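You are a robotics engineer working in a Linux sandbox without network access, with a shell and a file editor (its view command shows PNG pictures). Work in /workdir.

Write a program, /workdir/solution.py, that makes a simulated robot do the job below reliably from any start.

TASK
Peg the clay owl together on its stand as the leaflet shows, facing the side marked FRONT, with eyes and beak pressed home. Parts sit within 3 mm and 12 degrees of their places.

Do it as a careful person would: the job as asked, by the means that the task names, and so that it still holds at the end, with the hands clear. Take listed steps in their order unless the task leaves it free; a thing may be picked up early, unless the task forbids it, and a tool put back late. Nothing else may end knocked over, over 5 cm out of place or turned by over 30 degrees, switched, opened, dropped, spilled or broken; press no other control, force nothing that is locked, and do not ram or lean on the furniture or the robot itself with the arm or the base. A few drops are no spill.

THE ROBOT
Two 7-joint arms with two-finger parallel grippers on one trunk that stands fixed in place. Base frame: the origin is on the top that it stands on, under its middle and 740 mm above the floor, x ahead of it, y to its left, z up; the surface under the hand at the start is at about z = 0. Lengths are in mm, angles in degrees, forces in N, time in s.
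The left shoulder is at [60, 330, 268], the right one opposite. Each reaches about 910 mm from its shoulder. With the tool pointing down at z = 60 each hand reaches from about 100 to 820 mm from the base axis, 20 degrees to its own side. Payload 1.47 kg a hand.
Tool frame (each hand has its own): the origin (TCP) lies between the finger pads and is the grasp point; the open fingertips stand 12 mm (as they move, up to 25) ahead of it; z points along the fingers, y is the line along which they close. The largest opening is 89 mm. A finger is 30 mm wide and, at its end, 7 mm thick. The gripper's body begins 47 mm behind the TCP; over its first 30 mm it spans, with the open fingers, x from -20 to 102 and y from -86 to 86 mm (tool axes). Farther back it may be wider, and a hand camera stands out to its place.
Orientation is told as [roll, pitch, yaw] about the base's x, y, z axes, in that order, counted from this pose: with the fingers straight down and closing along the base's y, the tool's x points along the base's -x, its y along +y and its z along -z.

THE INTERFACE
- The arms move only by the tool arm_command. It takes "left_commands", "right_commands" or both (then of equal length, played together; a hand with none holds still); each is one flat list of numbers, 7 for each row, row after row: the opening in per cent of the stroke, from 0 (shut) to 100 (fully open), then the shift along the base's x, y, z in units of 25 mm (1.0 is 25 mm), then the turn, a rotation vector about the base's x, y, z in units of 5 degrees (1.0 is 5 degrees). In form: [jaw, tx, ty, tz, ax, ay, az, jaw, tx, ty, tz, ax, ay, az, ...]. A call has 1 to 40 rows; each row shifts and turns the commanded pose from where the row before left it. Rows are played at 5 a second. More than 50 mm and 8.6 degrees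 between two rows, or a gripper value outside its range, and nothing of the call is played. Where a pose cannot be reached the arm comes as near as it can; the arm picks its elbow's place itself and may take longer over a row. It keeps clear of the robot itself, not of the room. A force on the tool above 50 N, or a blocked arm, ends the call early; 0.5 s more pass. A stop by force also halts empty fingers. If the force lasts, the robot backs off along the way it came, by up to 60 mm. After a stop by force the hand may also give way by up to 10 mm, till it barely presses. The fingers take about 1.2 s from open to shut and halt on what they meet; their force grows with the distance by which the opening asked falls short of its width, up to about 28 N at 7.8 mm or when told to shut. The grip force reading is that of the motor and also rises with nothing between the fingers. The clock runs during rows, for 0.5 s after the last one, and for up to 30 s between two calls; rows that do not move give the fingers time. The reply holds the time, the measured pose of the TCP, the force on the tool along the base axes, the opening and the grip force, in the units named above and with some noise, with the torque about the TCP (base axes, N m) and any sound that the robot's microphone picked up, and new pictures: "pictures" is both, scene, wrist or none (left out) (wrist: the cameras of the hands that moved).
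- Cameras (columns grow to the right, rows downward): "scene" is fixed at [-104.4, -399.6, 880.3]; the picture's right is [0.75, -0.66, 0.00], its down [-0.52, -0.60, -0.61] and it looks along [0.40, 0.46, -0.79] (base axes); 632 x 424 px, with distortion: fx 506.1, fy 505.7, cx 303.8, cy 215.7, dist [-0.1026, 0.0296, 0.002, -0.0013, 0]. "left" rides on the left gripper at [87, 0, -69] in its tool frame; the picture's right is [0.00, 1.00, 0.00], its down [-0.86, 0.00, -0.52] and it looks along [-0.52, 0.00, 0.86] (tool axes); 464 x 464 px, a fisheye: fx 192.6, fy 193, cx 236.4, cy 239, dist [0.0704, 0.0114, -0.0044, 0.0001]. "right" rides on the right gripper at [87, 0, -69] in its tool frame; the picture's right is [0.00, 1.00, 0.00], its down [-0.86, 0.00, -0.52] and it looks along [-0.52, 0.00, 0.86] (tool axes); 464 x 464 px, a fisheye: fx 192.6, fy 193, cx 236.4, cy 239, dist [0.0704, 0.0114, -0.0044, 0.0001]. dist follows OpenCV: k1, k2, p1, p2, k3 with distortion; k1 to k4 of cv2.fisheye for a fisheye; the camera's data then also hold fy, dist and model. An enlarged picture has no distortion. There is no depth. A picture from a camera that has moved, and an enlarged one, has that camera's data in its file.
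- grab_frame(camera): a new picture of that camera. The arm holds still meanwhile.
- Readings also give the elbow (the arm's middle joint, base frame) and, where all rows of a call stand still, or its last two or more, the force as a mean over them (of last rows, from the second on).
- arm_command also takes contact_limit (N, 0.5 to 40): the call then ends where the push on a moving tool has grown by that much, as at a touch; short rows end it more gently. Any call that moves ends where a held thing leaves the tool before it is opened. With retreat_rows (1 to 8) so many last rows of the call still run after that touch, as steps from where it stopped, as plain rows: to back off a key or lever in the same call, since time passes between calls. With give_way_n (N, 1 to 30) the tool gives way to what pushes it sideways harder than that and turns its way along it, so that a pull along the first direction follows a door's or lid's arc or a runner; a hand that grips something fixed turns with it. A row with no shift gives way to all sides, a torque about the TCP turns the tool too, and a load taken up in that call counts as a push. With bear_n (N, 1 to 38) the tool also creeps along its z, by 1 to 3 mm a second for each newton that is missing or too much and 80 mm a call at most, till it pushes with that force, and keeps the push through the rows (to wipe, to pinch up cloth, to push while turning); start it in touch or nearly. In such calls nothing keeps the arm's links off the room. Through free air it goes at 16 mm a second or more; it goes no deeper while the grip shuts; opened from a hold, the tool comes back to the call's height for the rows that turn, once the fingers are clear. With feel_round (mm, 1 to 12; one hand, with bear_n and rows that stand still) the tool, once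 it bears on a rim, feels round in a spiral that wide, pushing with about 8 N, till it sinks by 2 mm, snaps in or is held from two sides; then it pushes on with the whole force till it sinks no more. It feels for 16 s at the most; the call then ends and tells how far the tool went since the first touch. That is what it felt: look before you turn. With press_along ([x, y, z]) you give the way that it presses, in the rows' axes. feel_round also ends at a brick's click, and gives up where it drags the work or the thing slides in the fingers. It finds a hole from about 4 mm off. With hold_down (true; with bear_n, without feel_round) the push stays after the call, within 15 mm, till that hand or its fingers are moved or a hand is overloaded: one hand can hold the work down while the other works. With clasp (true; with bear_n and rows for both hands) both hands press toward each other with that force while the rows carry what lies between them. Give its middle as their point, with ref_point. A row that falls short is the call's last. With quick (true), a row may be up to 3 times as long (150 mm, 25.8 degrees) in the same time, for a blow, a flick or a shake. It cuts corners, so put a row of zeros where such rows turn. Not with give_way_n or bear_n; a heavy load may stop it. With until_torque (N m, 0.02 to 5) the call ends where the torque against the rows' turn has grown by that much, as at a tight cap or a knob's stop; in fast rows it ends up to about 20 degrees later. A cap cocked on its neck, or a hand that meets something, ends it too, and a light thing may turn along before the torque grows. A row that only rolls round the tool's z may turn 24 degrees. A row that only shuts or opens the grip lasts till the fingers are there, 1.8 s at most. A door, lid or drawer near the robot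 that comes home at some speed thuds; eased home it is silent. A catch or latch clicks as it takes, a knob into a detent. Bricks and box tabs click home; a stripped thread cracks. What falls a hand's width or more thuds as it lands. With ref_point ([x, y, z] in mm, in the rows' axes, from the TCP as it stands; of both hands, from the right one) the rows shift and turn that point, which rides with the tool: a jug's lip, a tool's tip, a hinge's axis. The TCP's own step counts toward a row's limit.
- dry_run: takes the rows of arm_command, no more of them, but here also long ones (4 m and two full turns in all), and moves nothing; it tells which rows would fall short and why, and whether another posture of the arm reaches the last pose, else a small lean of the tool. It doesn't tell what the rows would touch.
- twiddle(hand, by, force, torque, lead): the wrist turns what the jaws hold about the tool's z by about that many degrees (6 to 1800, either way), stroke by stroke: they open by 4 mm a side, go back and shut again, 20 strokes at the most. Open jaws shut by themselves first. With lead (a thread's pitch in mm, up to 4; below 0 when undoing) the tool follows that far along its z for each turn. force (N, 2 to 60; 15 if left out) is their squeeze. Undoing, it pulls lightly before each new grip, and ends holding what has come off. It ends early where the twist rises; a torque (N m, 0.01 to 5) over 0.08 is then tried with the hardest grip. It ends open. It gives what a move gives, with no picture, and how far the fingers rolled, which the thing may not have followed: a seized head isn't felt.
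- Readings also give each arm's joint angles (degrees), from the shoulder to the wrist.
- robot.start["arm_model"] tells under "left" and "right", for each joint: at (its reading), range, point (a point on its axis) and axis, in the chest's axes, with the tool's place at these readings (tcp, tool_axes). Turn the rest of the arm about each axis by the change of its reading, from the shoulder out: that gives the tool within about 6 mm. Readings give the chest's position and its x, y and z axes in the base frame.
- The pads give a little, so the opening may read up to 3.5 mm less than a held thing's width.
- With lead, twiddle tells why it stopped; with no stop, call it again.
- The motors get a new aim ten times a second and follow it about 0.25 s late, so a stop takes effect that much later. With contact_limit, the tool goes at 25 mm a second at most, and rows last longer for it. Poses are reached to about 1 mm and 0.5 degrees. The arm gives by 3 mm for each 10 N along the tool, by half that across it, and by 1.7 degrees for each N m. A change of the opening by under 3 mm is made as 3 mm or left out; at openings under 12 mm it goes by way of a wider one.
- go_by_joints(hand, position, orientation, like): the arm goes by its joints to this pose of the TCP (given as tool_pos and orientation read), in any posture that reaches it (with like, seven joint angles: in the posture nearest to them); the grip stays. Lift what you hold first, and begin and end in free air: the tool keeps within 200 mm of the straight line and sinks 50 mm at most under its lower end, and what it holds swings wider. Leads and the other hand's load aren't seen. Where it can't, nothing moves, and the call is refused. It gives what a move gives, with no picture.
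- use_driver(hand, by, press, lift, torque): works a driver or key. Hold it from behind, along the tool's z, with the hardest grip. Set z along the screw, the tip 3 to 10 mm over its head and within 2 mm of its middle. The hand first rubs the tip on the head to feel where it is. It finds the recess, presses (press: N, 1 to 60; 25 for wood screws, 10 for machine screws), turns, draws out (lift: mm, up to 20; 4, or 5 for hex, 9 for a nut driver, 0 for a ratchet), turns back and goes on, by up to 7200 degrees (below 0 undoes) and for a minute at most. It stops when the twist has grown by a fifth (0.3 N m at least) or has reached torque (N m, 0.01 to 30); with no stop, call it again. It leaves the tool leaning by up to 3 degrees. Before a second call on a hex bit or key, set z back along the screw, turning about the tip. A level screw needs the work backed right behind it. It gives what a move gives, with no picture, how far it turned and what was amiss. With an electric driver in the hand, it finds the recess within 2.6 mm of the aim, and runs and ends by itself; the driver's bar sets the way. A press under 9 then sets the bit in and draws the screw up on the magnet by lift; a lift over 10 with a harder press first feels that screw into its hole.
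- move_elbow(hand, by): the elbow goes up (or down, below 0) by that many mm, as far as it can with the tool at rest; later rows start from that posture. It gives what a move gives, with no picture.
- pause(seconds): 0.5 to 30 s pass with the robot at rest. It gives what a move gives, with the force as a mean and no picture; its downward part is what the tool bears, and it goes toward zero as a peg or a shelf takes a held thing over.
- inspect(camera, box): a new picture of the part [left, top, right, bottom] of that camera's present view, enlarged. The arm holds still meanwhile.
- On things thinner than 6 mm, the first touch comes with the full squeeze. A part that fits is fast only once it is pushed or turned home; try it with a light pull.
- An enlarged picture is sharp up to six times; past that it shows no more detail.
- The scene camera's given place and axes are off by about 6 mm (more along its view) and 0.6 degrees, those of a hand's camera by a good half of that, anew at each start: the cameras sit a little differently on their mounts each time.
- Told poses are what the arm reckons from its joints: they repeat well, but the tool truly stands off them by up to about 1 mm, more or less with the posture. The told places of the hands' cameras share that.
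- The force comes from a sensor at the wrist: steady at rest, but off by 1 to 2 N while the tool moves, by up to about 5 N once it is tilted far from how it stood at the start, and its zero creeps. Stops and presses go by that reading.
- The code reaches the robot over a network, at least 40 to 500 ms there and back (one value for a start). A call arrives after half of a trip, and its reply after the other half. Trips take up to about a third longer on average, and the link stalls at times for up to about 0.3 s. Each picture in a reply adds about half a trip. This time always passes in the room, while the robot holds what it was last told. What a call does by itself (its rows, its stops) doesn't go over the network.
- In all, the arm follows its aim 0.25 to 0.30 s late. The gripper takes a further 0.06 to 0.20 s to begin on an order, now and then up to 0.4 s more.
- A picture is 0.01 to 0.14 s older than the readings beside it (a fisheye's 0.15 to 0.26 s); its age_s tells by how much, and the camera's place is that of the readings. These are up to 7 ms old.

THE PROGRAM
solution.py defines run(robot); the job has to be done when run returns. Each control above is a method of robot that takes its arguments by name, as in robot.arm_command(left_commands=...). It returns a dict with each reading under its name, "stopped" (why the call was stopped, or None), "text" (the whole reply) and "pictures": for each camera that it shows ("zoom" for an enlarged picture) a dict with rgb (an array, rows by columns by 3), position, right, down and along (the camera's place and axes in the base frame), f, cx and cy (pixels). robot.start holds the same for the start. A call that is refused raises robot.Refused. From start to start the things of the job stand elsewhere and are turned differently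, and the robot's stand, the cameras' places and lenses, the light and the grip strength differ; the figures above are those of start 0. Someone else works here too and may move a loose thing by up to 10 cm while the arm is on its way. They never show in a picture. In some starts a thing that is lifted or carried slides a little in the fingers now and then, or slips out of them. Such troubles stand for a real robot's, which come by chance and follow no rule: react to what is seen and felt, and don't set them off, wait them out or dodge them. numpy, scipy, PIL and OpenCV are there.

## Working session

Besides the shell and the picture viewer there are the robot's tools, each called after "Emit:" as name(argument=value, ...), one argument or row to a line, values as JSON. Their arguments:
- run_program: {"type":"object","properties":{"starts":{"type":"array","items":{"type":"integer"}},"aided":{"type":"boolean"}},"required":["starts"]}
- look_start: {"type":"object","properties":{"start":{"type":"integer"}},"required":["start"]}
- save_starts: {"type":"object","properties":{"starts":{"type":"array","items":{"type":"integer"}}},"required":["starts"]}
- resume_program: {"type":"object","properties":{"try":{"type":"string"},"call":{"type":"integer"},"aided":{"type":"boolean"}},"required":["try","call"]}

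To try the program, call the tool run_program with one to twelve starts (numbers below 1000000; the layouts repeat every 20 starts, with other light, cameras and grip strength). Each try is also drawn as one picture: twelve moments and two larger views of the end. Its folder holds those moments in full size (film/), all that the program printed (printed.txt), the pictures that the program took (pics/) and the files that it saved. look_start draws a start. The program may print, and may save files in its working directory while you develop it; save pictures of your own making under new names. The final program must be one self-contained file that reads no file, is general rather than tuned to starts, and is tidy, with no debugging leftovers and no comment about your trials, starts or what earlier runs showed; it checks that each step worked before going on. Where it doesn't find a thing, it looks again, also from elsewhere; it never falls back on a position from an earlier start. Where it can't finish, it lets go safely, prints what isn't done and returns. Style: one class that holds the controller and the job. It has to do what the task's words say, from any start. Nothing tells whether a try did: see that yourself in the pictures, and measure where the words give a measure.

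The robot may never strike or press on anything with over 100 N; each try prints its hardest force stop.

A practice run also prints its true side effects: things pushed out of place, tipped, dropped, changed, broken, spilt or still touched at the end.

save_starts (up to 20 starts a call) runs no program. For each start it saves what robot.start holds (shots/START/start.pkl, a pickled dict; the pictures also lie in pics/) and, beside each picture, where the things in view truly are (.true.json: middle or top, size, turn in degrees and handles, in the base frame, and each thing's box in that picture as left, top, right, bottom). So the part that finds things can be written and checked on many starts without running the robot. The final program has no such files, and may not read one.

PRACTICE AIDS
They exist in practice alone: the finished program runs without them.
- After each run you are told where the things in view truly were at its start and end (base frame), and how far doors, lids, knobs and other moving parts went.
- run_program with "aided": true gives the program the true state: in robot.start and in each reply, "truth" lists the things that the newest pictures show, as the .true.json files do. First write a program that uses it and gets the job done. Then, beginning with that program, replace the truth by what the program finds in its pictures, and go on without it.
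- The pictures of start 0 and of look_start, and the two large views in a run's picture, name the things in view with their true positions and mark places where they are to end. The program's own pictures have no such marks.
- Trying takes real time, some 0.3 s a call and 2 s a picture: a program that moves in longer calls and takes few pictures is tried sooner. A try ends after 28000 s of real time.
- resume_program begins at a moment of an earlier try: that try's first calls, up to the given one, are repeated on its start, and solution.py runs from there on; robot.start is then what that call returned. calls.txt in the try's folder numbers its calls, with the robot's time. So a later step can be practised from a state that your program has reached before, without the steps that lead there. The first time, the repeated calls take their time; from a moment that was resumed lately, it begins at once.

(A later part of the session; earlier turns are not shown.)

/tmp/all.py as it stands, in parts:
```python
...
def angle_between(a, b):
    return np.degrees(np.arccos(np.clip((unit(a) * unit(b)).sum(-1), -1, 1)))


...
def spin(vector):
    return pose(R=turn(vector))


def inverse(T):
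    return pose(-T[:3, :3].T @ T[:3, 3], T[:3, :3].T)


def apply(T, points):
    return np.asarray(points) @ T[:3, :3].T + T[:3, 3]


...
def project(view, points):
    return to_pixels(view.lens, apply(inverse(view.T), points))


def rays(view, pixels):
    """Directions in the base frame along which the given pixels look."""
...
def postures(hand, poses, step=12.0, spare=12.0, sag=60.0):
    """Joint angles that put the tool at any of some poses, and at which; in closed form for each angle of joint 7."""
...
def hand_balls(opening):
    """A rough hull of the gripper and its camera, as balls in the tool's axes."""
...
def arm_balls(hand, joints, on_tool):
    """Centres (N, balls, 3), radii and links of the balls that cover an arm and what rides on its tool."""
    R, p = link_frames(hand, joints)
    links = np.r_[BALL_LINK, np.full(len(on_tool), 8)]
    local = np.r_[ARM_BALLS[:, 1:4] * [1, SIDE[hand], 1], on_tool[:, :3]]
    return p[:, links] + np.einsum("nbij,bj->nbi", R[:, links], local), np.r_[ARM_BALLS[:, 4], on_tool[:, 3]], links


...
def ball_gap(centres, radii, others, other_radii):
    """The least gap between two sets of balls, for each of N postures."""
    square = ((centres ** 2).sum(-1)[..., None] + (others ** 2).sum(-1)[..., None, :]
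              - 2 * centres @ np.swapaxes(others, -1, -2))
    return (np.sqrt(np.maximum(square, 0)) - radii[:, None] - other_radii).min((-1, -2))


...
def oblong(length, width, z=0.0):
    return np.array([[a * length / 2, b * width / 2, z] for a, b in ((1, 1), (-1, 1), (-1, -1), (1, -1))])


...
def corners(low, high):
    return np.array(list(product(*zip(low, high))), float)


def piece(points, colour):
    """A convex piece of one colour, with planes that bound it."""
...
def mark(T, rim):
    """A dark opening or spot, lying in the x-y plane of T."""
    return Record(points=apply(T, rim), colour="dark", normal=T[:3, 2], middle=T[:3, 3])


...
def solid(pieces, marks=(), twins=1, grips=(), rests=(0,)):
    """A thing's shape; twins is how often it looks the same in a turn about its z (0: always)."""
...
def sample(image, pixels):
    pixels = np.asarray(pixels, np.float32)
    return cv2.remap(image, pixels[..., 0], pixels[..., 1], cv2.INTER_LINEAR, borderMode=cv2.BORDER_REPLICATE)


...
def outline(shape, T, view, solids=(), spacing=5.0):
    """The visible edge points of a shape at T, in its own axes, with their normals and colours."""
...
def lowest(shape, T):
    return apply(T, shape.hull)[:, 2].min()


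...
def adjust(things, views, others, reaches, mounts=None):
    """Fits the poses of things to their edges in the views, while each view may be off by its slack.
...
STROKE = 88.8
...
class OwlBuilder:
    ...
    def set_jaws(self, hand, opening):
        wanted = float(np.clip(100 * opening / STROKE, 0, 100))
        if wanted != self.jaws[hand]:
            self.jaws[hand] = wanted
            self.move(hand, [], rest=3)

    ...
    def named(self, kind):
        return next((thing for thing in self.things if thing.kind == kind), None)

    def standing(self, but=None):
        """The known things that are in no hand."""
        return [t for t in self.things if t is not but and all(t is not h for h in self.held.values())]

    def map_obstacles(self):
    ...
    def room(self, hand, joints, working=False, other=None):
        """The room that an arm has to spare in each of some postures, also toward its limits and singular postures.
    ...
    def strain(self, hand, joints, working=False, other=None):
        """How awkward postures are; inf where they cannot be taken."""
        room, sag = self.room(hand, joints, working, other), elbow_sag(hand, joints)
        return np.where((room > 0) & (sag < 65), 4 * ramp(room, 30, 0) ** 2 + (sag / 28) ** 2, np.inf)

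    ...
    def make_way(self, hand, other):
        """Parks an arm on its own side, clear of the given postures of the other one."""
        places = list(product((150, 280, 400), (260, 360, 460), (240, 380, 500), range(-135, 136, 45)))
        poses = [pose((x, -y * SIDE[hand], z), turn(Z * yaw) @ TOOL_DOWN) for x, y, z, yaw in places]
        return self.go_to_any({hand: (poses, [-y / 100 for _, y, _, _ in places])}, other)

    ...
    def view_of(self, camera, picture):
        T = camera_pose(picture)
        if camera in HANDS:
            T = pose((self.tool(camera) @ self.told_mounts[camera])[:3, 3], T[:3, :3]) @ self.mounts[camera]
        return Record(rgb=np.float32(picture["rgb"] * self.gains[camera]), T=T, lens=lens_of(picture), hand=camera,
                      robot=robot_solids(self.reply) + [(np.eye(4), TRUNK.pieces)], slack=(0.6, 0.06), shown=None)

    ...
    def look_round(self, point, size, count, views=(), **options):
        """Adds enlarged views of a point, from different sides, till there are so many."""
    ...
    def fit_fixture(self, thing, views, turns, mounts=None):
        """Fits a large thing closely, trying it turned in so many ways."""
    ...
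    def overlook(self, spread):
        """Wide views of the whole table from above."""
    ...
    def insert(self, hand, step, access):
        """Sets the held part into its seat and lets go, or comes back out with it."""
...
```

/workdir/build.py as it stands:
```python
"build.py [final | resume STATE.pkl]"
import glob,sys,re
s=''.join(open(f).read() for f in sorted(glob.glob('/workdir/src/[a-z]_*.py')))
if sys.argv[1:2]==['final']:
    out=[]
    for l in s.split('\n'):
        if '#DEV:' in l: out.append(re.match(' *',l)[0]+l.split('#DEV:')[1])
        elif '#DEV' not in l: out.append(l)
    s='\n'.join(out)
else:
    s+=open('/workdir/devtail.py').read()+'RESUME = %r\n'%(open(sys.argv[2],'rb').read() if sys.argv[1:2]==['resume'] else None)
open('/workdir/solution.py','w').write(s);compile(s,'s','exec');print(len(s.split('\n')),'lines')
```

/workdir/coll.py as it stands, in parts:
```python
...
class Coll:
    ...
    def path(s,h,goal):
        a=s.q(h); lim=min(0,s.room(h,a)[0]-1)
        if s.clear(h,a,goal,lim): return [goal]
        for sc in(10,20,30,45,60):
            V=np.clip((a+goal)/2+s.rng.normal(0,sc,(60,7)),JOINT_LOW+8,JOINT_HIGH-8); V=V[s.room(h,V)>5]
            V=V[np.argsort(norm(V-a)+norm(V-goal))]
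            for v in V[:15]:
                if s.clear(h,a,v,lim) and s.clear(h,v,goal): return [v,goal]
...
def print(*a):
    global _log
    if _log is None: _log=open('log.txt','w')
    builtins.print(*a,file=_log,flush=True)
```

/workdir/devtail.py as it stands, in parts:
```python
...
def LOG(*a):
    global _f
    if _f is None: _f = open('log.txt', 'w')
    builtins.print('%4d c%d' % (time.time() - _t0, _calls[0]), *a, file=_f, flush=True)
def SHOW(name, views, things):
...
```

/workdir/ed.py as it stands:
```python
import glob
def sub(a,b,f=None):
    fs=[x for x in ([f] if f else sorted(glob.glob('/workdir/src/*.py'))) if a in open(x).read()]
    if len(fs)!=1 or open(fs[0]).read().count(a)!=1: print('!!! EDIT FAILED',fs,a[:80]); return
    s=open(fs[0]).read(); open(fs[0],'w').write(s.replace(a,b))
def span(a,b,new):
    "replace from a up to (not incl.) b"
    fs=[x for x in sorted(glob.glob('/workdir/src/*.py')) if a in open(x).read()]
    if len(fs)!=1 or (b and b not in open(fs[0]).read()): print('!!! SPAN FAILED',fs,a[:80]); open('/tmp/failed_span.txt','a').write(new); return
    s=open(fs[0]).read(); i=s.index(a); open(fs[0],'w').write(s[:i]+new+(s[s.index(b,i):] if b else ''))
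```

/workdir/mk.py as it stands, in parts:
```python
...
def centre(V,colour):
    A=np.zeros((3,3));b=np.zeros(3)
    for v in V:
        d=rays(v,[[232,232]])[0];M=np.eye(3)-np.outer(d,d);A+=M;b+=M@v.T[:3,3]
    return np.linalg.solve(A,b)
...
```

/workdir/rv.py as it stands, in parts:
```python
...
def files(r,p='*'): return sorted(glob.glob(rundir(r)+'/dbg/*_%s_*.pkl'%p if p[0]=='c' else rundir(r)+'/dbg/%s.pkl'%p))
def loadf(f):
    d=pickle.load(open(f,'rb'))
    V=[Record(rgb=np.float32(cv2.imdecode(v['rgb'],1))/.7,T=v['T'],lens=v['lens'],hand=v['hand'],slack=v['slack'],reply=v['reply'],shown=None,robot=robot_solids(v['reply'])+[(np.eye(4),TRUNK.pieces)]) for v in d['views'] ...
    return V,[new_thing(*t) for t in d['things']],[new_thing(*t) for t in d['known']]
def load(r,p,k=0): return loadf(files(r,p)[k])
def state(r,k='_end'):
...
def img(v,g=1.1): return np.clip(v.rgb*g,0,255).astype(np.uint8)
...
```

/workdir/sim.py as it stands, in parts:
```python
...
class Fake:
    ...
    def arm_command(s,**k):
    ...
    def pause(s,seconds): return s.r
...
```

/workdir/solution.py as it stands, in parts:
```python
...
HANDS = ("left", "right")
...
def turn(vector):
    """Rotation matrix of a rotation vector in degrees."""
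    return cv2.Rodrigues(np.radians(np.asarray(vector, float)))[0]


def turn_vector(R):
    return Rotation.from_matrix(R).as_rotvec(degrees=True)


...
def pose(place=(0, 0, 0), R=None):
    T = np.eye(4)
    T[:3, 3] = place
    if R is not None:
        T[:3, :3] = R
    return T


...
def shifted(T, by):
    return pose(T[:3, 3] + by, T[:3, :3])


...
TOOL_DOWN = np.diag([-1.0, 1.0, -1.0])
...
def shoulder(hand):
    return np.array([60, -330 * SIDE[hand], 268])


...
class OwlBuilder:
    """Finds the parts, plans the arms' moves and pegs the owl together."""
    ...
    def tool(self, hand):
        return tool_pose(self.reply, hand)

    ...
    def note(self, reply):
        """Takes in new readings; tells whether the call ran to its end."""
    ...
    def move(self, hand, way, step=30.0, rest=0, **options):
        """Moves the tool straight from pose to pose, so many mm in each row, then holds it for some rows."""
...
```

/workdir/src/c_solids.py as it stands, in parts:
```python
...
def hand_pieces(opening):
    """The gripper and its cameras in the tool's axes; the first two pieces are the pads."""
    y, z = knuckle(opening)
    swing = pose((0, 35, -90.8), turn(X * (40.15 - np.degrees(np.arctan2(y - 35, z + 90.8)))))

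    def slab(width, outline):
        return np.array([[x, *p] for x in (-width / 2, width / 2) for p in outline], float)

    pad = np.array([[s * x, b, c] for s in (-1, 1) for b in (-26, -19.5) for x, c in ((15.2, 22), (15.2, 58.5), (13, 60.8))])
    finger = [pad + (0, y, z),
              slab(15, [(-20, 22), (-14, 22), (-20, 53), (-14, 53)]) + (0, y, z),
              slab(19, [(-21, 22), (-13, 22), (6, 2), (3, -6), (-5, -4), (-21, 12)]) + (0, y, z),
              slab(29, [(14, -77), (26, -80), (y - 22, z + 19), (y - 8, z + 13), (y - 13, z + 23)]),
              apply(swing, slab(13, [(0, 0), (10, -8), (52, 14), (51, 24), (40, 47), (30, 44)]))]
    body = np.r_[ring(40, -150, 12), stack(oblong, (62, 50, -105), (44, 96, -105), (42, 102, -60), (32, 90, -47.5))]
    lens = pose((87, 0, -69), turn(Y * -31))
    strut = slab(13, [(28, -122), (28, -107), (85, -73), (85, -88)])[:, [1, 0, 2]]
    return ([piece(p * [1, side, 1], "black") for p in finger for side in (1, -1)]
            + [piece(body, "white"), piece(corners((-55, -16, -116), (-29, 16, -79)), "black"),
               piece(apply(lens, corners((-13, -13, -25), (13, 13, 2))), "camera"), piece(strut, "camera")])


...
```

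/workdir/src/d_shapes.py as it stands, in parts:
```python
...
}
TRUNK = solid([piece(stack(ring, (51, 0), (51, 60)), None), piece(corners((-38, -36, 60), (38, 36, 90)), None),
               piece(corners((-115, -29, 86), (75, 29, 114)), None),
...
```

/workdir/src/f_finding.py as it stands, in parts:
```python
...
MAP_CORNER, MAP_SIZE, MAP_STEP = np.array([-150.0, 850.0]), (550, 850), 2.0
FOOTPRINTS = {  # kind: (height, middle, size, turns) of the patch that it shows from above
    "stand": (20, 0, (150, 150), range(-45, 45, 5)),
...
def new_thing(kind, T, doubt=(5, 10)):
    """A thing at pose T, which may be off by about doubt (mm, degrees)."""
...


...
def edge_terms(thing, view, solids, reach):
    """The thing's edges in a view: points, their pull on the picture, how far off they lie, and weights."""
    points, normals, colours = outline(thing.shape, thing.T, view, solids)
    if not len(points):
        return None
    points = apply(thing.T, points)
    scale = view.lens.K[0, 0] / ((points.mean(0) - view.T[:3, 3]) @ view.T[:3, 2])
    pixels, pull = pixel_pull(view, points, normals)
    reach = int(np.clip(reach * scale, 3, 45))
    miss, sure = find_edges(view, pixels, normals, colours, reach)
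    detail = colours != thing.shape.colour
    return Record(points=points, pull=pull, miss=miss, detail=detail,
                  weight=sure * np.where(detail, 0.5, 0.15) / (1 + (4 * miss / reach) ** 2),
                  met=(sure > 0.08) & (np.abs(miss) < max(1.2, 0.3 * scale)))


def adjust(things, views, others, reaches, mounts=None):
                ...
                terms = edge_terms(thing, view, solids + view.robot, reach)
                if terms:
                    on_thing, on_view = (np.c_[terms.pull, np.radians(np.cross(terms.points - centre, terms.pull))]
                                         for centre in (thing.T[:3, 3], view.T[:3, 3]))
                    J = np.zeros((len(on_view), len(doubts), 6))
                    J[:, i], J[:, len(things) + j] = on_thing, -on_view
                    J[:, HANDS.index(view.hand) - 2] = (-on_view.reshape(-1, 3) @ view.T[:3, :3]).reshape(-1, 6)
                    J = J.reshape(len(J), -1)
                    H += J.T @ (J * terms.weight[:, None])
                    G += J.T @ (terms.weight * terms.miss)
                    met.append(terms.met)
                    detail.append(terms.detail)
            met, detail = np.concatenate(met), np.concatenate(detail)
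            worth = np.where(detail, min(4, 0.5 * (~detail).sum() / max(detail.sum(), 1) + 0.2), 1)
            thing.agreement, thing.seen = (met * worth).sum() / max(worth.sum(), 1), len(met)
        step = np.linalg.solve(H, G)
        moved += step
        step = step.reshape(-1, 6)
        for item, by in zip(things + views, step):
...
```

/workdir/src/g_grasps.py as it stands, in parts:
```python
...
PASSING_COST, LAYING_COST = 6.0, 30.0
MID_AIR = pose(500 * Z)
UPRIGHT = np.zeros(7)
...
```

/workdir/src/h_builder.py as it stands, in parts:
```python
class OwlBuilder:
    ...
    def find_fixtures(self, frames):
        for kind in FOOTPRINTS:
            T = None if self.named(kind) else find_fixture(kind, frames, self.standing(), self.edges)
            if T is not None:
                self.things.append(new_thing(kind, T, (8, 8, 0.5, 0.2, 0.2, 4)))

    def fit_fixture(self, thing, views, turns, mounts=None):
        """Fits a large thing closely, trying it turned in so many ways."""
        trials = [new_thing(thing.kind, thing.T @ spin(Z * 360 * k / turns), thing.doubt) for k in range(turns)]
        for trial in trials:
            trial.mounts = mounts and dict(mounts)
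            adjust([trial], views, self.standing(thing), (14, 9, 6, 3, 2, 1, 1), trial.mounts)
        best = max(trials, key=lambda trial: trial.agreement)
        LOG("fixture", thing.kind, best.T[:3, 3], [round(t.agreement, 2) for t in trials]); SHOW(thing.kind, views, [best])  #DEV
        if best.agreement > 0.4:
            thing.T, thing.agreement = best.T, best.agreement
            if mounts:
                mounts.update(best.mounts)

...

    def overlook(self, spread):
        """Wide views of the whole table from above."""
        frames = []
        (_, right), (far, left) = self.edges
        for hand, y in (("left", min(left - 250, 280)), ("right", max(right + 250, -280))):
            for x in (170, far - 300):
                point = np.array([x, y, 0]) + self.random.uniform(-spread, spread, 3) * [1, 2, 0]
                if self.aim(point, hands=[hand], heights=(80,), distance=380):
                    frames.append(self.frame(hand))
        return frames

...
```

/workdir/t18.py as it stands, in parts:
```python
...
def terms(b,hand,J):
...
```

```bash
cd /workdir && cat > exp.py <<'EOF'

import pickle
def run(robot):
    b = OwlBuilder.__new__(OwlBuilder); b.robot = robot; b.reply = robot.start; b.held = dict(left=None, right=None); b.jaws = dict(left=0., right=100.); b.snapped = False
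    T0 = b.tool("left"); print(T0[:3, 3])
    T0 = shifted(T0, Z * 0.5)
    def show(tag):
        print(tag, (b.tool("left")[:3, 3] - T0[:3, 3]).round(1), b.reply["left_force"], b.reply["left_width"], b.reply["clock"], "| stopped:", b.reply["stopped"], "|", [l for l in b.reply["text"].split("\n") if not l.startswith(("left_", "right_", "chest", "clock"))], [k for k in b.reply if not k.startswith(("left_", "right_", "chest"))])
    for off, wide, n in (((0, 0, 0), 3, 8), ((2.5, 0, 0), 4, 8), ((0, 3, 0), 6, 5), ((-2, -2, 0), 6, 10)):
        b.move("left", shifted(T0, np.array(off) - 2.5 * Z), step=3, rest=1)
        b.note(robot.arm_command(left_commands=[0] * 7 * 3, bear_n=n, feel_round=wide, press_along=[0, 0, -1])); show("feel %s" % (off,))
        b.note(robot.pause(seconds=0.5)); show(" after")
        b.move("left", [shifted(b.tool("left"), Z * (T0[2, 3] - b.tool("left")[2, 3])), T0], step=4, rest=1); show(" back")
    for off in ((0, 0, 0), (0.8, 0, 0), (-0.8, 0, 0), (0, 1.2, 0), (0, -1.2, 0)):
        b.move("left", shifted(T0, np.array(off)), step=3, rest=1)
        b.move("left", shifted(T0, np.array(off) - 9 * Z), step=1.5, rest=3); show("plain %s" % (off,))
        b.move("left", [shifted(b.tool("left"), Z * (T0[2, 3] - b.tool("left")[2, 3] + 3))], step=4, rest=2)
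    b.move("left", shifted(T0, 200 * Z), rest=1)
    out = []; rng = np.random.default_rng(0)
    for i in range(160):
        hand = "left"; base = HANDS[i % 2]
        a = rng.uniform(-80, 20) if base == "left" else rng.uniform(20, 90)
        d = turn(Z * a) @ X; tilt = rng.choice([0, 0, 15, 30])
        R = turn(np.cross(Z, d) * tilt) @ turn(Z * rng.uniform(-180, 180)) @ TOOL_DOWN
        A = pose(shoulder(base) * [1, 1, 0] + 220 * d + 25 * Z, R); C = b.tool(hand)
        rows = []
        for P in (shifted(A, 120 * Z + 60 * d), A):
            rows.append([0, *(P[:3, 3] - C[:3, 3]) / 25, *turn_vector(P[:3, :3] @ C[:3, :3].T) / 5]); C = P
        rows += [[0, *-d * 4 / 25, 0, 0, 0]] * 38
        try: r = robot.dry_run(left_commands=np.ravel(rows).tolist())
        except robot.Refused as e: print(e); continue
        out.append((base, A, d, r["text"]))
        if i < 4: print(base, r["text"][:700])
    pickle.dump(out, open("dry.pkl", "wb"))
EOF
python3 build.py final && cat exp.py >> solution.py && python3 -c "compile(open('solution.py').read(),'s','exec')" && sed -n 138,145p runs/014_start2/calls.txt | cut -c1-150
```

```text
2155 lines
138 292.1 s inspect
139 294.3 s arm_command
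140 294.4 s inspect
141 300.6 s inspect
142 302.5 s arm_command
143 304.1 s arm_command
144 304.2 s inspect
145 305.9 s arm_command
```

Emit:
resume_program(
  try="014_start2",
  call=142,
  aided=true,
)

```text
start 2: the program ran to its end; ended at 376 s after 192 calls; force stops 0; side effects: ow foot0 is still touched; picture: runs/015_start2/film.png
truly, at the start (base frame, mm): owl body middle [160.0, -42.0, 33.0], turned 89.0 degrees; owl head middle [228.0, 141.0, 20.0], turned -60.0 degrees; ear tuft middle [320.0, 119.0, 6.0], turned 128.0 degrees; owl foot middle [310.0, -163.0, 8.0], turned 69.0 degrees; owl wing middle [324.0, 30.0, 20.0], turned 66.0 degrees; ear tuft middle [434.0, -445.0, 6.0], turned 93.0 degrees; owl foot middle [210.0, -88.0, 8.0], turned -125.0 degrees; owl wing middle [395.0, -275.0, 6.0], turned 153.0 degrees; owl tail middle [428.0, -255.0, 6.0], turned -3.0 degrees; owl eye middle [205.0, -335.0, 21.0], turned -77.0 degrees; owl eye middle [207.0, -458.0, 7.0], turned -108.0 degrees; owl beak middle [251.0, -325.0, 26.0], turned -77.0 degrees; owl leaflet middle [612.0, -83.0, 133.0], turned -89.0 degrees; tall peg block middle [423.0, 150.0, 27.0], turned -90.0 degrees; low peg block middle [221.0, -306.0, 11.0], turned -77.0 degrees
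truly, at the end (base frame, mm): owl body middle [160.0, -42.0, 33.0], turned 89.0 degrees; owl head middle [228.0, 141.0, 20.0], turned -60.0 degrees; ear tuft middle [320.0, 119.0, 6.0], turned 128.0 degrees; owl foot middle [320.0, -33.0, 259.0], turned -110.0 degrees; owl wing middle [324.0, 30.0, 20.0], turned 66.0 degrees; ear tuft middle [434.0, -445.0, 6.0], turned 93.0 degrees; owl foot middle [210.0, -88.0, 8.0], turned -125.0 degrees; owl wing middle [395.0, -275.0, 6.0], turned 153.0 degrees; owl tail middle [428.0, -255.0, 6.0], turned -3.0 degrees; owl eye middle [205.0, -335.0, 21.0], turned -77.0 degrees; owl eye middle [207.0, -458.0, 7.0], turned -108.0 degrees; owl beak middle [251.0, -325.0, 26.0], turned -77.0 degrees; owl leaflet middle [612.0, -83.0, 133.0], turned -89.0 degrees; low peg block middle [221.0, -306.0, 11.0], turned -77.0 degrees; tall peg block middle [423.0, 150.0, 27.0], turned -90.0 degrees
er [ -2.3  -1.5 -14.1] [-0.1, -0.3, 0.1] 18.0 334.6 | stopped: None | [] ['stopped', 'text', 'clock', 'truth', 'pictures']
 back [-0.1 -0.6 -0.4] [0.4, -0.3, -0.1] 18.0 336.4 | stopped: None | ["left joints allow a turn about the tool's z of: [250.0, -140.0]"] ['stopped', 'text', 'clock', "left joints allow a turn about the tool's z of", 'truth', 'pictures']
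plain (0, 0, 0) [ 0.4  0.4 -7.2] [-1.9, 2.1, 6.4] 18.0 340.1 | stopped: None | ["left joints allow a turn about the tool's z of: [250.0, -140.0]"] ['stopped', 'text', 'clock', "left joints allow a turn about the tool's z of", 'truth', 'pictures']
plain (0.8, 0, 0) [ 1.1  0.1 -6.4] [-3.7, 4.6, 7.4] 18.0 345.3 | stopped: None | ["left joints allow a turn about the tool's z of: [250.0, -140.0]"] ['stopped', 'text', 'clock', "left joints allow a turn about the tool's z of", 'truth', 'pictures']
plain (-0.8, 0, 0) [-1.1  0.1 -8.6] [-0.5, -0.7, 0.2] 18.0 350.3 | stopped: None | ["left joints allow a turn about the tool's z of: [250.0, -140.0]"] ['stopped', 'text', 'clock', "left joints allow a turn about the tool's z of", 'truth', 'pictures']
plain (0, 1.2, 0) [ 0.3  1.5 -7. ] [-2.9, 2.6, 5.3] 18.0 355.6 | stopped: None | ["left joints allow a turn about the tool's z of: [250.0, -140.0]"] ['stopped', 'text', 'clock', "left joints allow a turn about the tool's z of", 'truth', 'pictures']
plain (0, -1.2, 0) [-0.2 -1.3 -6.5] [-1.3, 1.6, 4.1] 18.0 360.8 | stopped: None | ["left joints allow a turn about the tool's z of: [250.0, -140.0]"] ['stopped', 'text', 'clock', "left joints allow a turn about the tool's z of", 'truth', 'pictures']
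left left hand would fall short: row 30, 31, 32, 33, 34, 35, 36, 37, 38, 39, 40 (row 30: the arm would meet the robot's body; short by 5.0 mm and 0.0 degrees; no clear posture reaches the last pose from here)
right left hand would fall short: row 1, 2, 23, 24, 25, 26, 27, 28, 29, 30, 31, 32, 33, 34, 35, 36, 37, 38, 39, 40 (row 1: the arm would meet the other arm; short by 17.0 mm and 3.0 degrees; no clear posture reaches the last pose from here)
left left hand would fall short: row 26, 27, 28, 29, 30, 31, 32, 33, 34, 35, 36, 37, 38, 39, 40 (row 26: the arm would meet the robot's body; short by 4.0 mm and 0.0 degrees; no clear posture reaches the last pose from here)
right left hand would fall short: row 28, 29, 30, 31, 32, 33, 34, 35, 36, 37, 38, 39, 40 (row 28: the arm would meet the robot's body; short by 7.0 mm and 0.0 degrees; no clear posture reaches the last pose from here)
```

```bash
cd /workdir && grep -E "^feel|^ after" runs/015_start2/printed.txt | sed 's/"left joints allow[^]]*\]"//' | cut -c1-520; cat > /tmp/a.py <<'EOF'
import sys;sys.path.insert(0,'/workdir')
from rv import *
import re
R=[]
for base,A,d,text in pickle.load(open('runs/015_start2/dry.pkl','rb')):
    m=re.search(r'row ([\d, ]+)\(',text)
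    rows=set(map(int,re.findall(r'\d+',m[1]))) if m else set()
    k=40
    while k in rows: k-=1
    if k<3 or k==40 or min(rows)!=k+1: continue
    T=shifted(A,-d*4*(k-2)); o=[]
    c,r,l=arm_balls(base,np.zeros(7),np.zeros((0,4)))
    for w in(18,40):
        B=hand_balls(w); o.append(ball_gap(apply(T,B[:,:3]),B[:,3],c[0,l==0],r[l==0]))
    R.append((base=='left',round(angle_between(T[:3,2],-Z)),round(np.degrees(np.arctan2(abs(-d@T[:3,1]),-d@T[:3,0]))),220-4*(k-2),round(o[0]),round(o[1]),'body' in text))
for key in sorted({r[:2] for r in R}): print(key,' '.join('%d:%d/%d%s'%(r[2],r[3],r[4],'' if r[6] else '?') for r in sorted(R) if r[:2]==key))
EOF
python3 /tmp/a.py
```

```text
feel (0, 0, 0) [ -1.    1.2 -12.5] [0.8, -1.1, 0.5] 19.2 306.4 | stopped: stopped in row 3 (left hand): it sank and bears again, or is held from two sides; the commanded pose is now the measured one | [, 'the left tool went since the first touch: [-0.9, 1.2, -6.1]', 'stopped in row 3 (left hand): it sank and bears again, or is held from two sides; the commanded pose is now the measured one'] ['stopped', 'text', 'clock', "left joints allow a turn about the tool's z of", 'the left tool went since the first touch', 's
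 after [ -1.    1.2 -12.5] [0.4, -0.4, 0.2] 19.2 307.5 | stopped: None | [] ['stopped', 'text', 'clock', 'truth', 'pictures']
feel (2.5, 0, 0) [ -1.8   5.1 -13.9] [-0.1, 0.4, 1.6] 18.5 318.9 | stopped: stopped in row 3 (left hand): it sank and bears again, or is held from two sides; the commanded pose is now the measured one | [, 'the left tool went since the first touch: [-4.9, 5.3, -10.0]', 'stopped in row 3 (left hand): it sank and bears again, or is held from two sides; the commanded pose is now the measured one'] ['stopped', 'text', 'clock', "left joints allow a turn about the tool's z of", 'the left tool went since the first touch',
 after [ -1.7   4.9 -13.8] [0.2, -0.1, 0.2] 18.5 319.9 | stopped: None | [] ['stopped', 'text', 'clock', 'truth', 'pictures']
feel (0, 3, 0) [ -0.8   4.  -13.7] [0.2, 0.6, 0.7] 18.5 326.5 | stopped: stopped in row 3 (left hand): it sank and bears again, or is held from two sides; the commanded pose is now the measured one | [, 'the left tool went since the first touch: [-1.1, 1.3, -5.6]', 'stopped in row 3 (left hand): it sank and bears again, or is held from two sides; the commanded pose is now the measured one'] ['stopped', 'text', 'clock', "left joints allow a turn about the tool's z of", 'the left tool went since the first touch', 'st
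 after [ -0.8   3.8 -13.7] [0.2, 0.2, 0.0] 18.5 327.6 | stopped: None | [] ['stopped', 'text', 'clock', 'truth', 'pictures']
feel (-2, -2, 0) [ -2.4  -1.4 -14.1] [-0.2, 0.1, 0.4] 18.0 333.6 | stopped: stopped in row 3 (left hand): it sank and bears again, or is held from two sides; the commanded pose is now the measured one | [, 'the left tool went since the first touch: [-1.2, 1.2, -6.4]', 'stopped in row 3 (left hand): it sank and bears again, or is held from two sides; the commanded pose is now the measured one'] ['stopped', 'text', 'clock', "left joints allow a turn about the tool's z of", 'the left tool went since the first touch', 
 after [ -2.3  -1.5 -14.1] [-0.1, -0.3, 0.1] 18.0 334.6 | stopped: None | [] ['stopped', 'text', 'clock', 'truth', 'pictures']
(False, 0) 6:176/12 10:176/14? 11:172/10 13:172/11? 19:172/17? 21:176/22? 24:176/26? 31:176/35? 34:168/31? 45:140/25? 49:176/61? 56:164/62? 60:140/37? 61:144/41? 61:176/73? 70:172/68? 72:140/36? 78:168/63? 80:176/71? 83:192/86? 85:188/82? 94:144/38? 95:148/43? 107:172/67? 108:144/40? 122:172/70? 130:172/71? 133:176/76? 133:176/76? 138:172/74? 141:176/78? 143:140/43? 146:176/80? 147:176/80? 154:176/81? 160:176/83? 163:156/63? 169:164/73? 172:168/78?
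(False, 15) 5:148/6 25:132/8 45:116/25? 87:140/50 99:120/30 130:100/19? 132:112/32? 135:112/33? 138:104/26? 168:104/32
(False, 30) 12:216/104 14:112/3 32:216/120 33:100/14 35:92/10 46:88/8 59:96/16 69:108/28 78:104/24 82:96/17 93:96/17? 121:92/12? 125:96/16
(True, 0) 10:180/17 11:180/18 12:180/18 12:184/23 12:208/46 15:180/21 20:180/25 33:196/55 35:180/44 38:180/48 43:196/69 46:192/70 46:196/73 57:180/77 62:180/77 73:196/91 77:180/75 84:180/74 121:180/78 124:180/78 124:188/86 133:180/80 137:180/81 139:188/90 141:184/86 150:180/84 154:180/85 154:188/93 164:180/88 165:180/88 167:180/88 167:184/92 170:188/97 171:188/97
(True, 15) 21:144/14 65:124/37 71:128/40 87:120/30 95:120/30 97:132/42 99:116/27 107:128/40 110:116/28 120:120/35 125:116/33 127:116/34 140:116/39 149:112/36 149:116/40 162:112/38 173:112/41 175:112/41 179:112/42 179:116/46
(True, 30) 4:120/6 14:124/15 31:96/7 32:96/10 69:104/24 105:112/32 105:112/32 106:112/32 108:108/28 110:104/24 110:112/32 127:100/20 133:100/20 134:104/24 135:104/24 144:100/21 169:96/21 172:88/14 172:96/22 178:92/19 180:88/15
```

```bash
cd /workdir && cp -r src old/src_b
cat > t20.py <<'EOF'
"height bias of examined parts"
from rv import *
M=pickle.load(open('mounts2.pkl','rb')); R={}
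for r in M:
    if r=='014.3': continue
    for f in files(r,'*examine'):
        V,T,K=loadf(f)
        if T and abs(lowest(T[0].shape,T[0].T))<4:
            for v in V: v.T=v.T@M[r][v.hand]
            t=T[0]; adjust([t],V,K,(1.5,1,1,.6,.4))
            if t.agreement>.75: R.setdefault(t.kind,[]).append(lowest(t.shape,t.T))
for k,v in R.items(): print(k,'%.2f +- %.2f'%(np.mean(v),np.std(v)),np.round(v,1))
EOF
python3 t20.py; cat > /tmp/e.py <<'EOF'
from ed import *
sub("return Record(points=points, pull=pull, miss=miss, detail=detail,","return Record(points=points, pull=pull, miss=miss, detail=detail, scale=scale,")
sub('''                    H += J.T @ (J * terms.weight[:, None])
                    G += J.T @ (terms.weight * terms.miss)
''','''                    rim = terms.weight * ~terms.detail
                    share = J.T @ rim / (rim.sum() + (OUTLINE_SWELL * terms.scale) ** -2)
                    H += J.T @ (J * terms.weight[:, None]) - np.outer(share, rim @ J)
                    G += J.T @ (terms.weight * terms.miss) - share * (rim @ terms.miss)
''')
sub("FOOTPRINTS = {  # kind","OUTLINE_SWELL = 0.15  # an outline may show so much too wide or too narrow all round\nFOOTPRINTS = {  # kind")
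EOF
PYTHONPATH=. python3 /tmp/e.py; python3 t20.py
```

```text
wing 0.29 +- 0.32 [ 0.6  0.4  0.3  0.6  0.   0.4 -0.3  0.   0.3  0.1  0.9  0. ]
foot 0.81 +- 0.52 [ 0.7  0.6  0.8  0.7  1.2  0.8  1.3  1.2  0.9  0.7  0.6  1.   1.   0.6  0.6 -0.2  0.2  0.2  0.6  0.2  0.4  0.9  1.5  2.6  0.9]
body 0.30 +- 0.36 [ 0.2  0.8  0.4  0.1 -0.4  0.7  0.4]
head 0.33 +- 0.39 [ 0.6  0.7  0.4 -0.4  0.7  0.1]
tail 0.53 +- 0.58 [ 0.4  1.2  0.2 -0.6  0.9  0.5  1.1]
tuft 0.11 +- 0.41 [ 0.2  0.3  0.1  0.3  0.5  0.  -0.7 -0.6  0.6  0.1 -0.2  0.6]
eye 0.46 +- 0.65 [-0.8  0.4  0.6  0.9  1.1]
beak 0.15 +- 0.35 [ 0.2 -0.3  0.9  0.1  0.   0.2 -0.1]
wing 0.22 +- 0.37 [ 0.6  0.4  0.1  0.5 -0.   0.3 -0.3 -0.1  0.2 -0.1  1.1 -0. ]
foot 0.54 +- 0.56 [ 0.2  0.4  0.4  0.4  1.   0.5  0.9  1.   0.6  0.5  0.3  0.7  0.5  0.3  0.4 -0.3  0.1 -0.1  0.4 -0.1  0.2  0.6  1.4  2.6  0.7]
body 0.29 +- 0.39 [ 0.1  0.9  0.4  0.1 -0.4  0.7  0.3]
head 0.32 +- 0.41 [ 0.6  0.6  0.6 -0.5  0.5  0.1]
tail 0.42 +- 0.58 [ 0.2  1.1  0.  -0.6  0.6  0.4  1.2]
tuft 0.11 +- 0.39 [ 0.2  0.3  0.1  0.2  0.6  0.1 -0.6 -0.6  0.5  0.2 -0.2  0.6]
eye 0.33 +- 0.70 [-0.9  0.2  0.5  0.8  1.1]
beak 0.13 +- 0.40 [ 0.3 -0.3  1.   0.  -0.   0.1 -0.1]
```

```bash
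cd /workdir && grep -c OUTLINE_SWELL src/f_finding.py && cat > /tmp/e.py <<'EOF'
from ed import *
# fingers as a calibration target
sub("for b in (-26, -19.5)","for b in (-26, -19)")
sub('''TRUNK = solid(''','''FINGER_SIDES = solid([piece(corners((-1, -1, -1), (1, 1, 1)), None)],  # of the wide open hand, facing its camera
                     [mark(pose((15.2, y, 2.1), turn(Y * 90)), oblong(16, 5.2)) for y in (-48.95, 48.95)])
TRUNK = solid(''')
span("    def fit_fixture(self","    def overlook(self",'''    def fit_fixture(self, thing, views, turns, mounts=None, also=()):
        """Fits a large thing closely, trying it turned in so many ways."""
        trials = [new_thing(thing.kind, thing.T @ spin(Z * 360 * k / turns), thing.doubt) for k in range(turns)]
        for trial in trials:
            trial.mounts = mounts and dict(mounts)
            adjust([trial, *also], views, self.standing(thing), (14, 9, 6, 3, 2, 1, 1), trial.mounts)
        best = max(trials, key=lambda trial: trial.agreement)
        LOG("fixture", thing.kind, best.T[:3, 3], [round(t.agreement, 2) for t in trials])  #DEV
        if best.agreement > 0.4:
            thing.T, thing.agreement = best.T, best.agreement
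            for view in views if mounts else ():
                view.T = view.T @ inverse(mounts[view.hand]) @ best.mounts[view.hand]
            if mounts:
                mounts.update(best.mounts)
        SHOW(thing.kind, views, [best, *also])  #DEV

    def finger_view(self, hand):
        """A camera's view of its own fingertips, as if the hand were high above the room."""
        view = self.zoom(hand, apply(self.tool(hand), (15, 0, 5)), 135)
        view.T, view.slack, view.robot = ALOFT @ inverse(self.tool(hand)) @ view.T, (0.15, 0.05), []
        return view

    def calibrate(self):
        """Measures the stand, and by it and the fingers how each camera sits on its hand."""
        stand, views, close = self.named("stand"), [], []
        for hand in HANDS:
            self.set_jaws(hand, STROKE)
            own = []
            for count, heights in ((2, (60, 85)), (4, (38, 50))):
                own = self.look_round(apply(stand.T, 45 * Z), 200, count, own, hands=[hand], heights=heights, but=stand)
                close.append(self.finger_view(hand))
            views += own
            self.make_way(hand, None)
        self.fit_fixture(stand, views + close, 4, self.mounts)
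        self.fit_fixture(stand, views + close, 1, self.mounts, [Record(shape=FINGER_SIDES, T=ALOFT, doubt=(0.01, 0.01), kind="")])
        LOG("mounts", [(m[:3, 3], turn_vector(m[:3, :3])) for m in self.mounts.values()])  #DEV
        return stand.agreement > 0.6

''')
sub("MID_AIR = pose(500 * Z)","ALOFT = pose(5000 * Z)")
sub("(8, 8, 0.5, 0.2, 0.2, 4)","(8, 8, 0.25, 0.1, 0.1, 4)")
EOF
PYTHONPATH=. python3 /tmp/e.py; sed -i 's/MID_AIR/ALOFT/g' src/*.py; grep -n "ALOFT" src/*.py | wc -l
cat > /tmp/a.py <<'EOF'
import sys;sys.path.insert(0,'/workdir')
from rv import *
# emulate finger views from the start fisheye pictures
ims=[]
M2=pickle.load(open('mounts2.pkl','rb'))
for r in ('014.3','014.2','014.10','014.0','014.5','014.11'):
    b=state(r); old=b.mounts; b.mounts={h:np.eye(4) for h in HANDS}; V,T,K=loadf(files(r)[0]); b.things=K
    b.reply=b.robot.start
    def zoom(hand,p,size):
        v=b.view_of(hand,b.reply['pictures'][hand]); l=apply(inverse(v.T),p); f=464*l[2]/size
        L=Record(K=np.array([[f,0,232-f*l[0]/l[2]],[0,f,232-f*l[1]/l[2]],[0,0,1]]),model=None,dist=())
        w=Record(**{**vars(v),'lens':L}); g=np.dstack(np.meshgrid(np.arange(464.),np.arange(464.)))
        w.rgb=sample(v.rgb,project(v,v.T[:3,3]+100*rays(w,g)).reshape(464,464,2)); return w
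    b.zoom=zoom
    C=[b.finger_view(h) for h in HANDS for _ in range(2)]; st=b.named('stand'); st.doubt=(8, 8, 0.25, 0.1, 0.1, 4)
    F=Record(shape=FINGER_SIDES, T=ALOFT, doubt=(0.01, 0.01))
    b.fit_fixture(st,V+C,4,b.mounts); a=st.T[:3,3].copy(); b.fit_fixture(st,V+C,1,b.mounts,[F])
    print(r,a,st.T[:3,3],round(st.agreement,2),round(F.agreement,2),[(lambda m:(apply(m,120*Z)-120*Z,apply(m,250*Z)-250*Z))(inverse(old[h]@M2[r][h])@b.mounts[h]) for h in HANDS])
    for v in C[::2]:
        im=img(v)
        for u in project(v,apply(ALOFT,outline(FINGER_SIDES,ALOFT,v)[0])): im[int(round(u[1])),int(round(u[0]))]=(255,0,0)
        ims.append(im[150:330])
cv2.imwrite('v/a.jpg',np.vstack([np.hstack(ims[i:i+3]) for i in range(0,12,3)])[...,::-1])
EOF
python3 /tmp/a.py | sed 's/array//g; s/  */ /g'
```

```text
2
7
014.3 [309.47 -0.86 -0.26] [309.32 -1.1 -0.82] 0.91 0.49 [(([0.32, 0.35, 0.6 ]), ([-0.39, 0.22, 0.59])), (([ 1.21, -0.89, -0. ]), ([ 1.24, -1.32, -0. ]))]
014.2 [360.04 -50.14 -0.03] [360.03 -50.1 -0.38] 0.88 0.41 [(([ 0.17, -0.08, 0.34]), ([-0.49, -0.25, 0.34])), (([-0.35, 0.22, 1.34]), ([-0.27, -0.19, 1.34]))]
014.10 [309.85 -1.02 -0.14] [309.92 -1.05 -0.5 ] 0.9 0.46 [(([ 0.6 , 0.28, -0.19]), ([ 0.64, 0.17, -0.19])), (([ 0.88, -0.18, 0.29]), ([0.97, 0.38, 0.29]))]
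014.0 [359.84 49.89 -0.05] [359.9 50. -0.28] 0.94 0.5 [(([0.25, 0.27, 0.31]), ([0.21, 0.13, 0.31])), (([0.08, 0.02, 0.27]), ([ 0.03, -0.41, 0.27]))]
014.5 [310.37 100.26 -0.07] [310.37 100.07 -0.35] 0.9 0.5 [(([0.08, 0.1 , 0.54]), ([0.32, 0.19, 0.54])), (([0.6 , 0.21, 0.52]), ([0.7 , 0.02, 0.52]))]
014.11 [309.92 0.04 -0.07] [310.06 0.07 -0.3 ] 0.91 0.47 [(([0.07, 0.07, 0.12]), ([0.18, 0.03, 0.12])), (([0.07, 0.16, 0.21]), ([-0.12, 0.18, 0.21]))]
```

View /workdir/v/a.jpg

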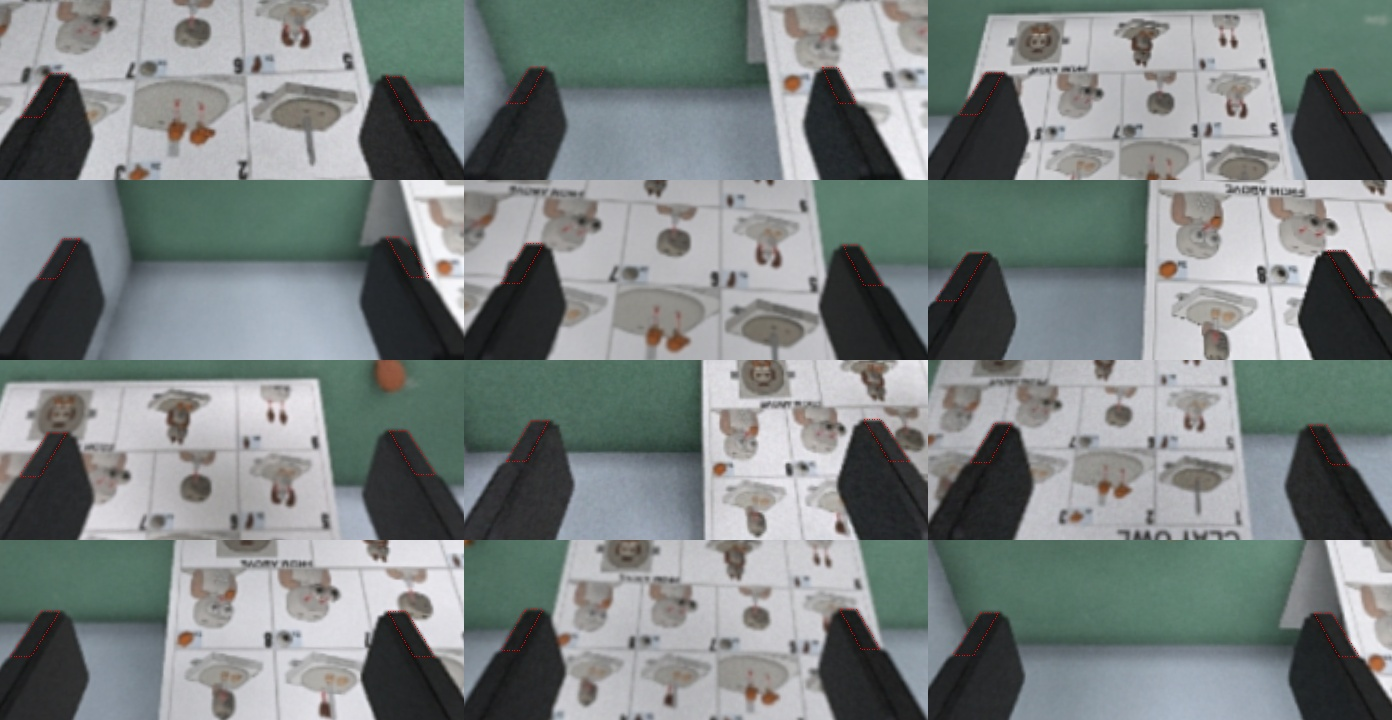

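```bash
cd /workdir && cat > /tmp/a.py <<'EOF'
import sys;sys.path.insert(0,'/workdir')
from rv import *
import re,sim
b=state('014.2',0); b.reply=load('014.2','c141')[0][-1].reply; b.things=[]; b.map_obstacles()
hb=hand_balls
R=[]
for base,A,d,text in pickle.load(open('runs/015_start2/dry.pkl','rb')):
    m=re.search(r'row ([\d, ]+)\(',text)
    rows=set(map(int,re.findall(r'\d+',m[1]))) if m else set()
    k=40
    while k in rows: k-=1
    if k<3 or k==40 or min(rows)!=k+1: continue
    ds=np.arange(260,70,-4); J,w=postures('left',[shifted(A,d*(x-220)) for x in ds]); o=[]
    if not len(J): continue
    for W in(40,20):
        sim.hand_balls=lambda x:hb(W if x==40 else x)
        ok=b.strain('left',J,True)<np.inf; o.append(ds[w[ok]].min()-(220-4*(k-2)) if ok.any() else 99)
    R.append((base=='left',round(angle_between(A[:3,2],-Z)),round(np.degrees(np.arctan2(abs(-d@A[:3,1]),-d@A[:3,0]))),*o,'body' in text))
for key in sorted({r[:2] for r in R}): print(key,' '.join('%d:%d/%d%s'%(r[2],r[3],r[4],'' if r[5] else '?') for r in sorted(R) if r[:2]==key))
EOF
python3 /tmp/a.py
```

```text
(False, 0) 6:32/32 10:32/32? 11:36/36 13:32/32? 19:28/28? 21:24/24? 24:20/20? 31:12/12? 34:16/16? 45:24/24? 49:0/0? 56:8/8? 60:20/20? 61:0/0? 61:16/16? 70:4/4? 72:20/20? 78:4/4? 80:0/0? 83:-28/-28? 85:-20/-20? 94:20/20? 95:20/20? 107:0/0? 108:20/20? 122:4/4? 130:4/4? 133:0/0? 133:0/0? 138:4/4? 141:0/0? 143:20/20? 146:0/0? 147:0/0? 154:0/0? 160:0/0? 163:12/12? 169:8/8? 172:4/4?
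(False, 15) 5:36/36 25:40/40 45:24/24? 87:4/-4 99:24/16 130:32/24? 132:20/12? 135:16/12? 138:24/20? 168:12/12
(False, 30) 12:-60/-60 14:44/44 32:-80/-80 33:36/36 35:40/40 46:40/36 59:36/28 69:24/16 78:28/20 82:36/28 93:36/28? 121:40/32? 125:36/28
(True, 0) 10:28/28 11:28/28 12:0/0 12:20/20 12:28/28 15:24/24 20:20/20 33:-12/-12 35:0/0 38:-4/-4 43:-28/-28 46:-36/-36 46:-32/-32 57:-32/-36 62:-32/-32 73:-44/-48 77:-24/-32 84:-24/-32 121:-32/-32 124:-44/-44 124:-32/-36 133:-36/-36 137:-36/-36 139:-44/-44 141:-44/-44 150:-36/-36 154:-40/-40 154:-40/-40 164:-44/-44 165:-44/-44 167:-44/-44 167:-40/-40 170:-48/-48 171:-48/-48
(True, 15) 21:32/32 65:16/8 71:12/4 87:24/16 95:24/16 97:12/4 99:28/20 107:12/4 110:24/16 120:16/8 125:20/12 127:16/12 140:12/4 149:8/4 149:12/8 162:8/4 173:4/4 175:0/4 179:-4/-4 179:0/0
(True, 30) 4:36/36 14:28/28 31:40/40 32:40/40 69:28/20 105:20/12 105:20/12 106:20/12 108:24/16 110:20/12 110:28/20 127:32/24 133:28/24 134:24/20 135:24/20 144:28/24 169:24/24 172:20/24 172:28/32 178:24/24 180:28/28
```

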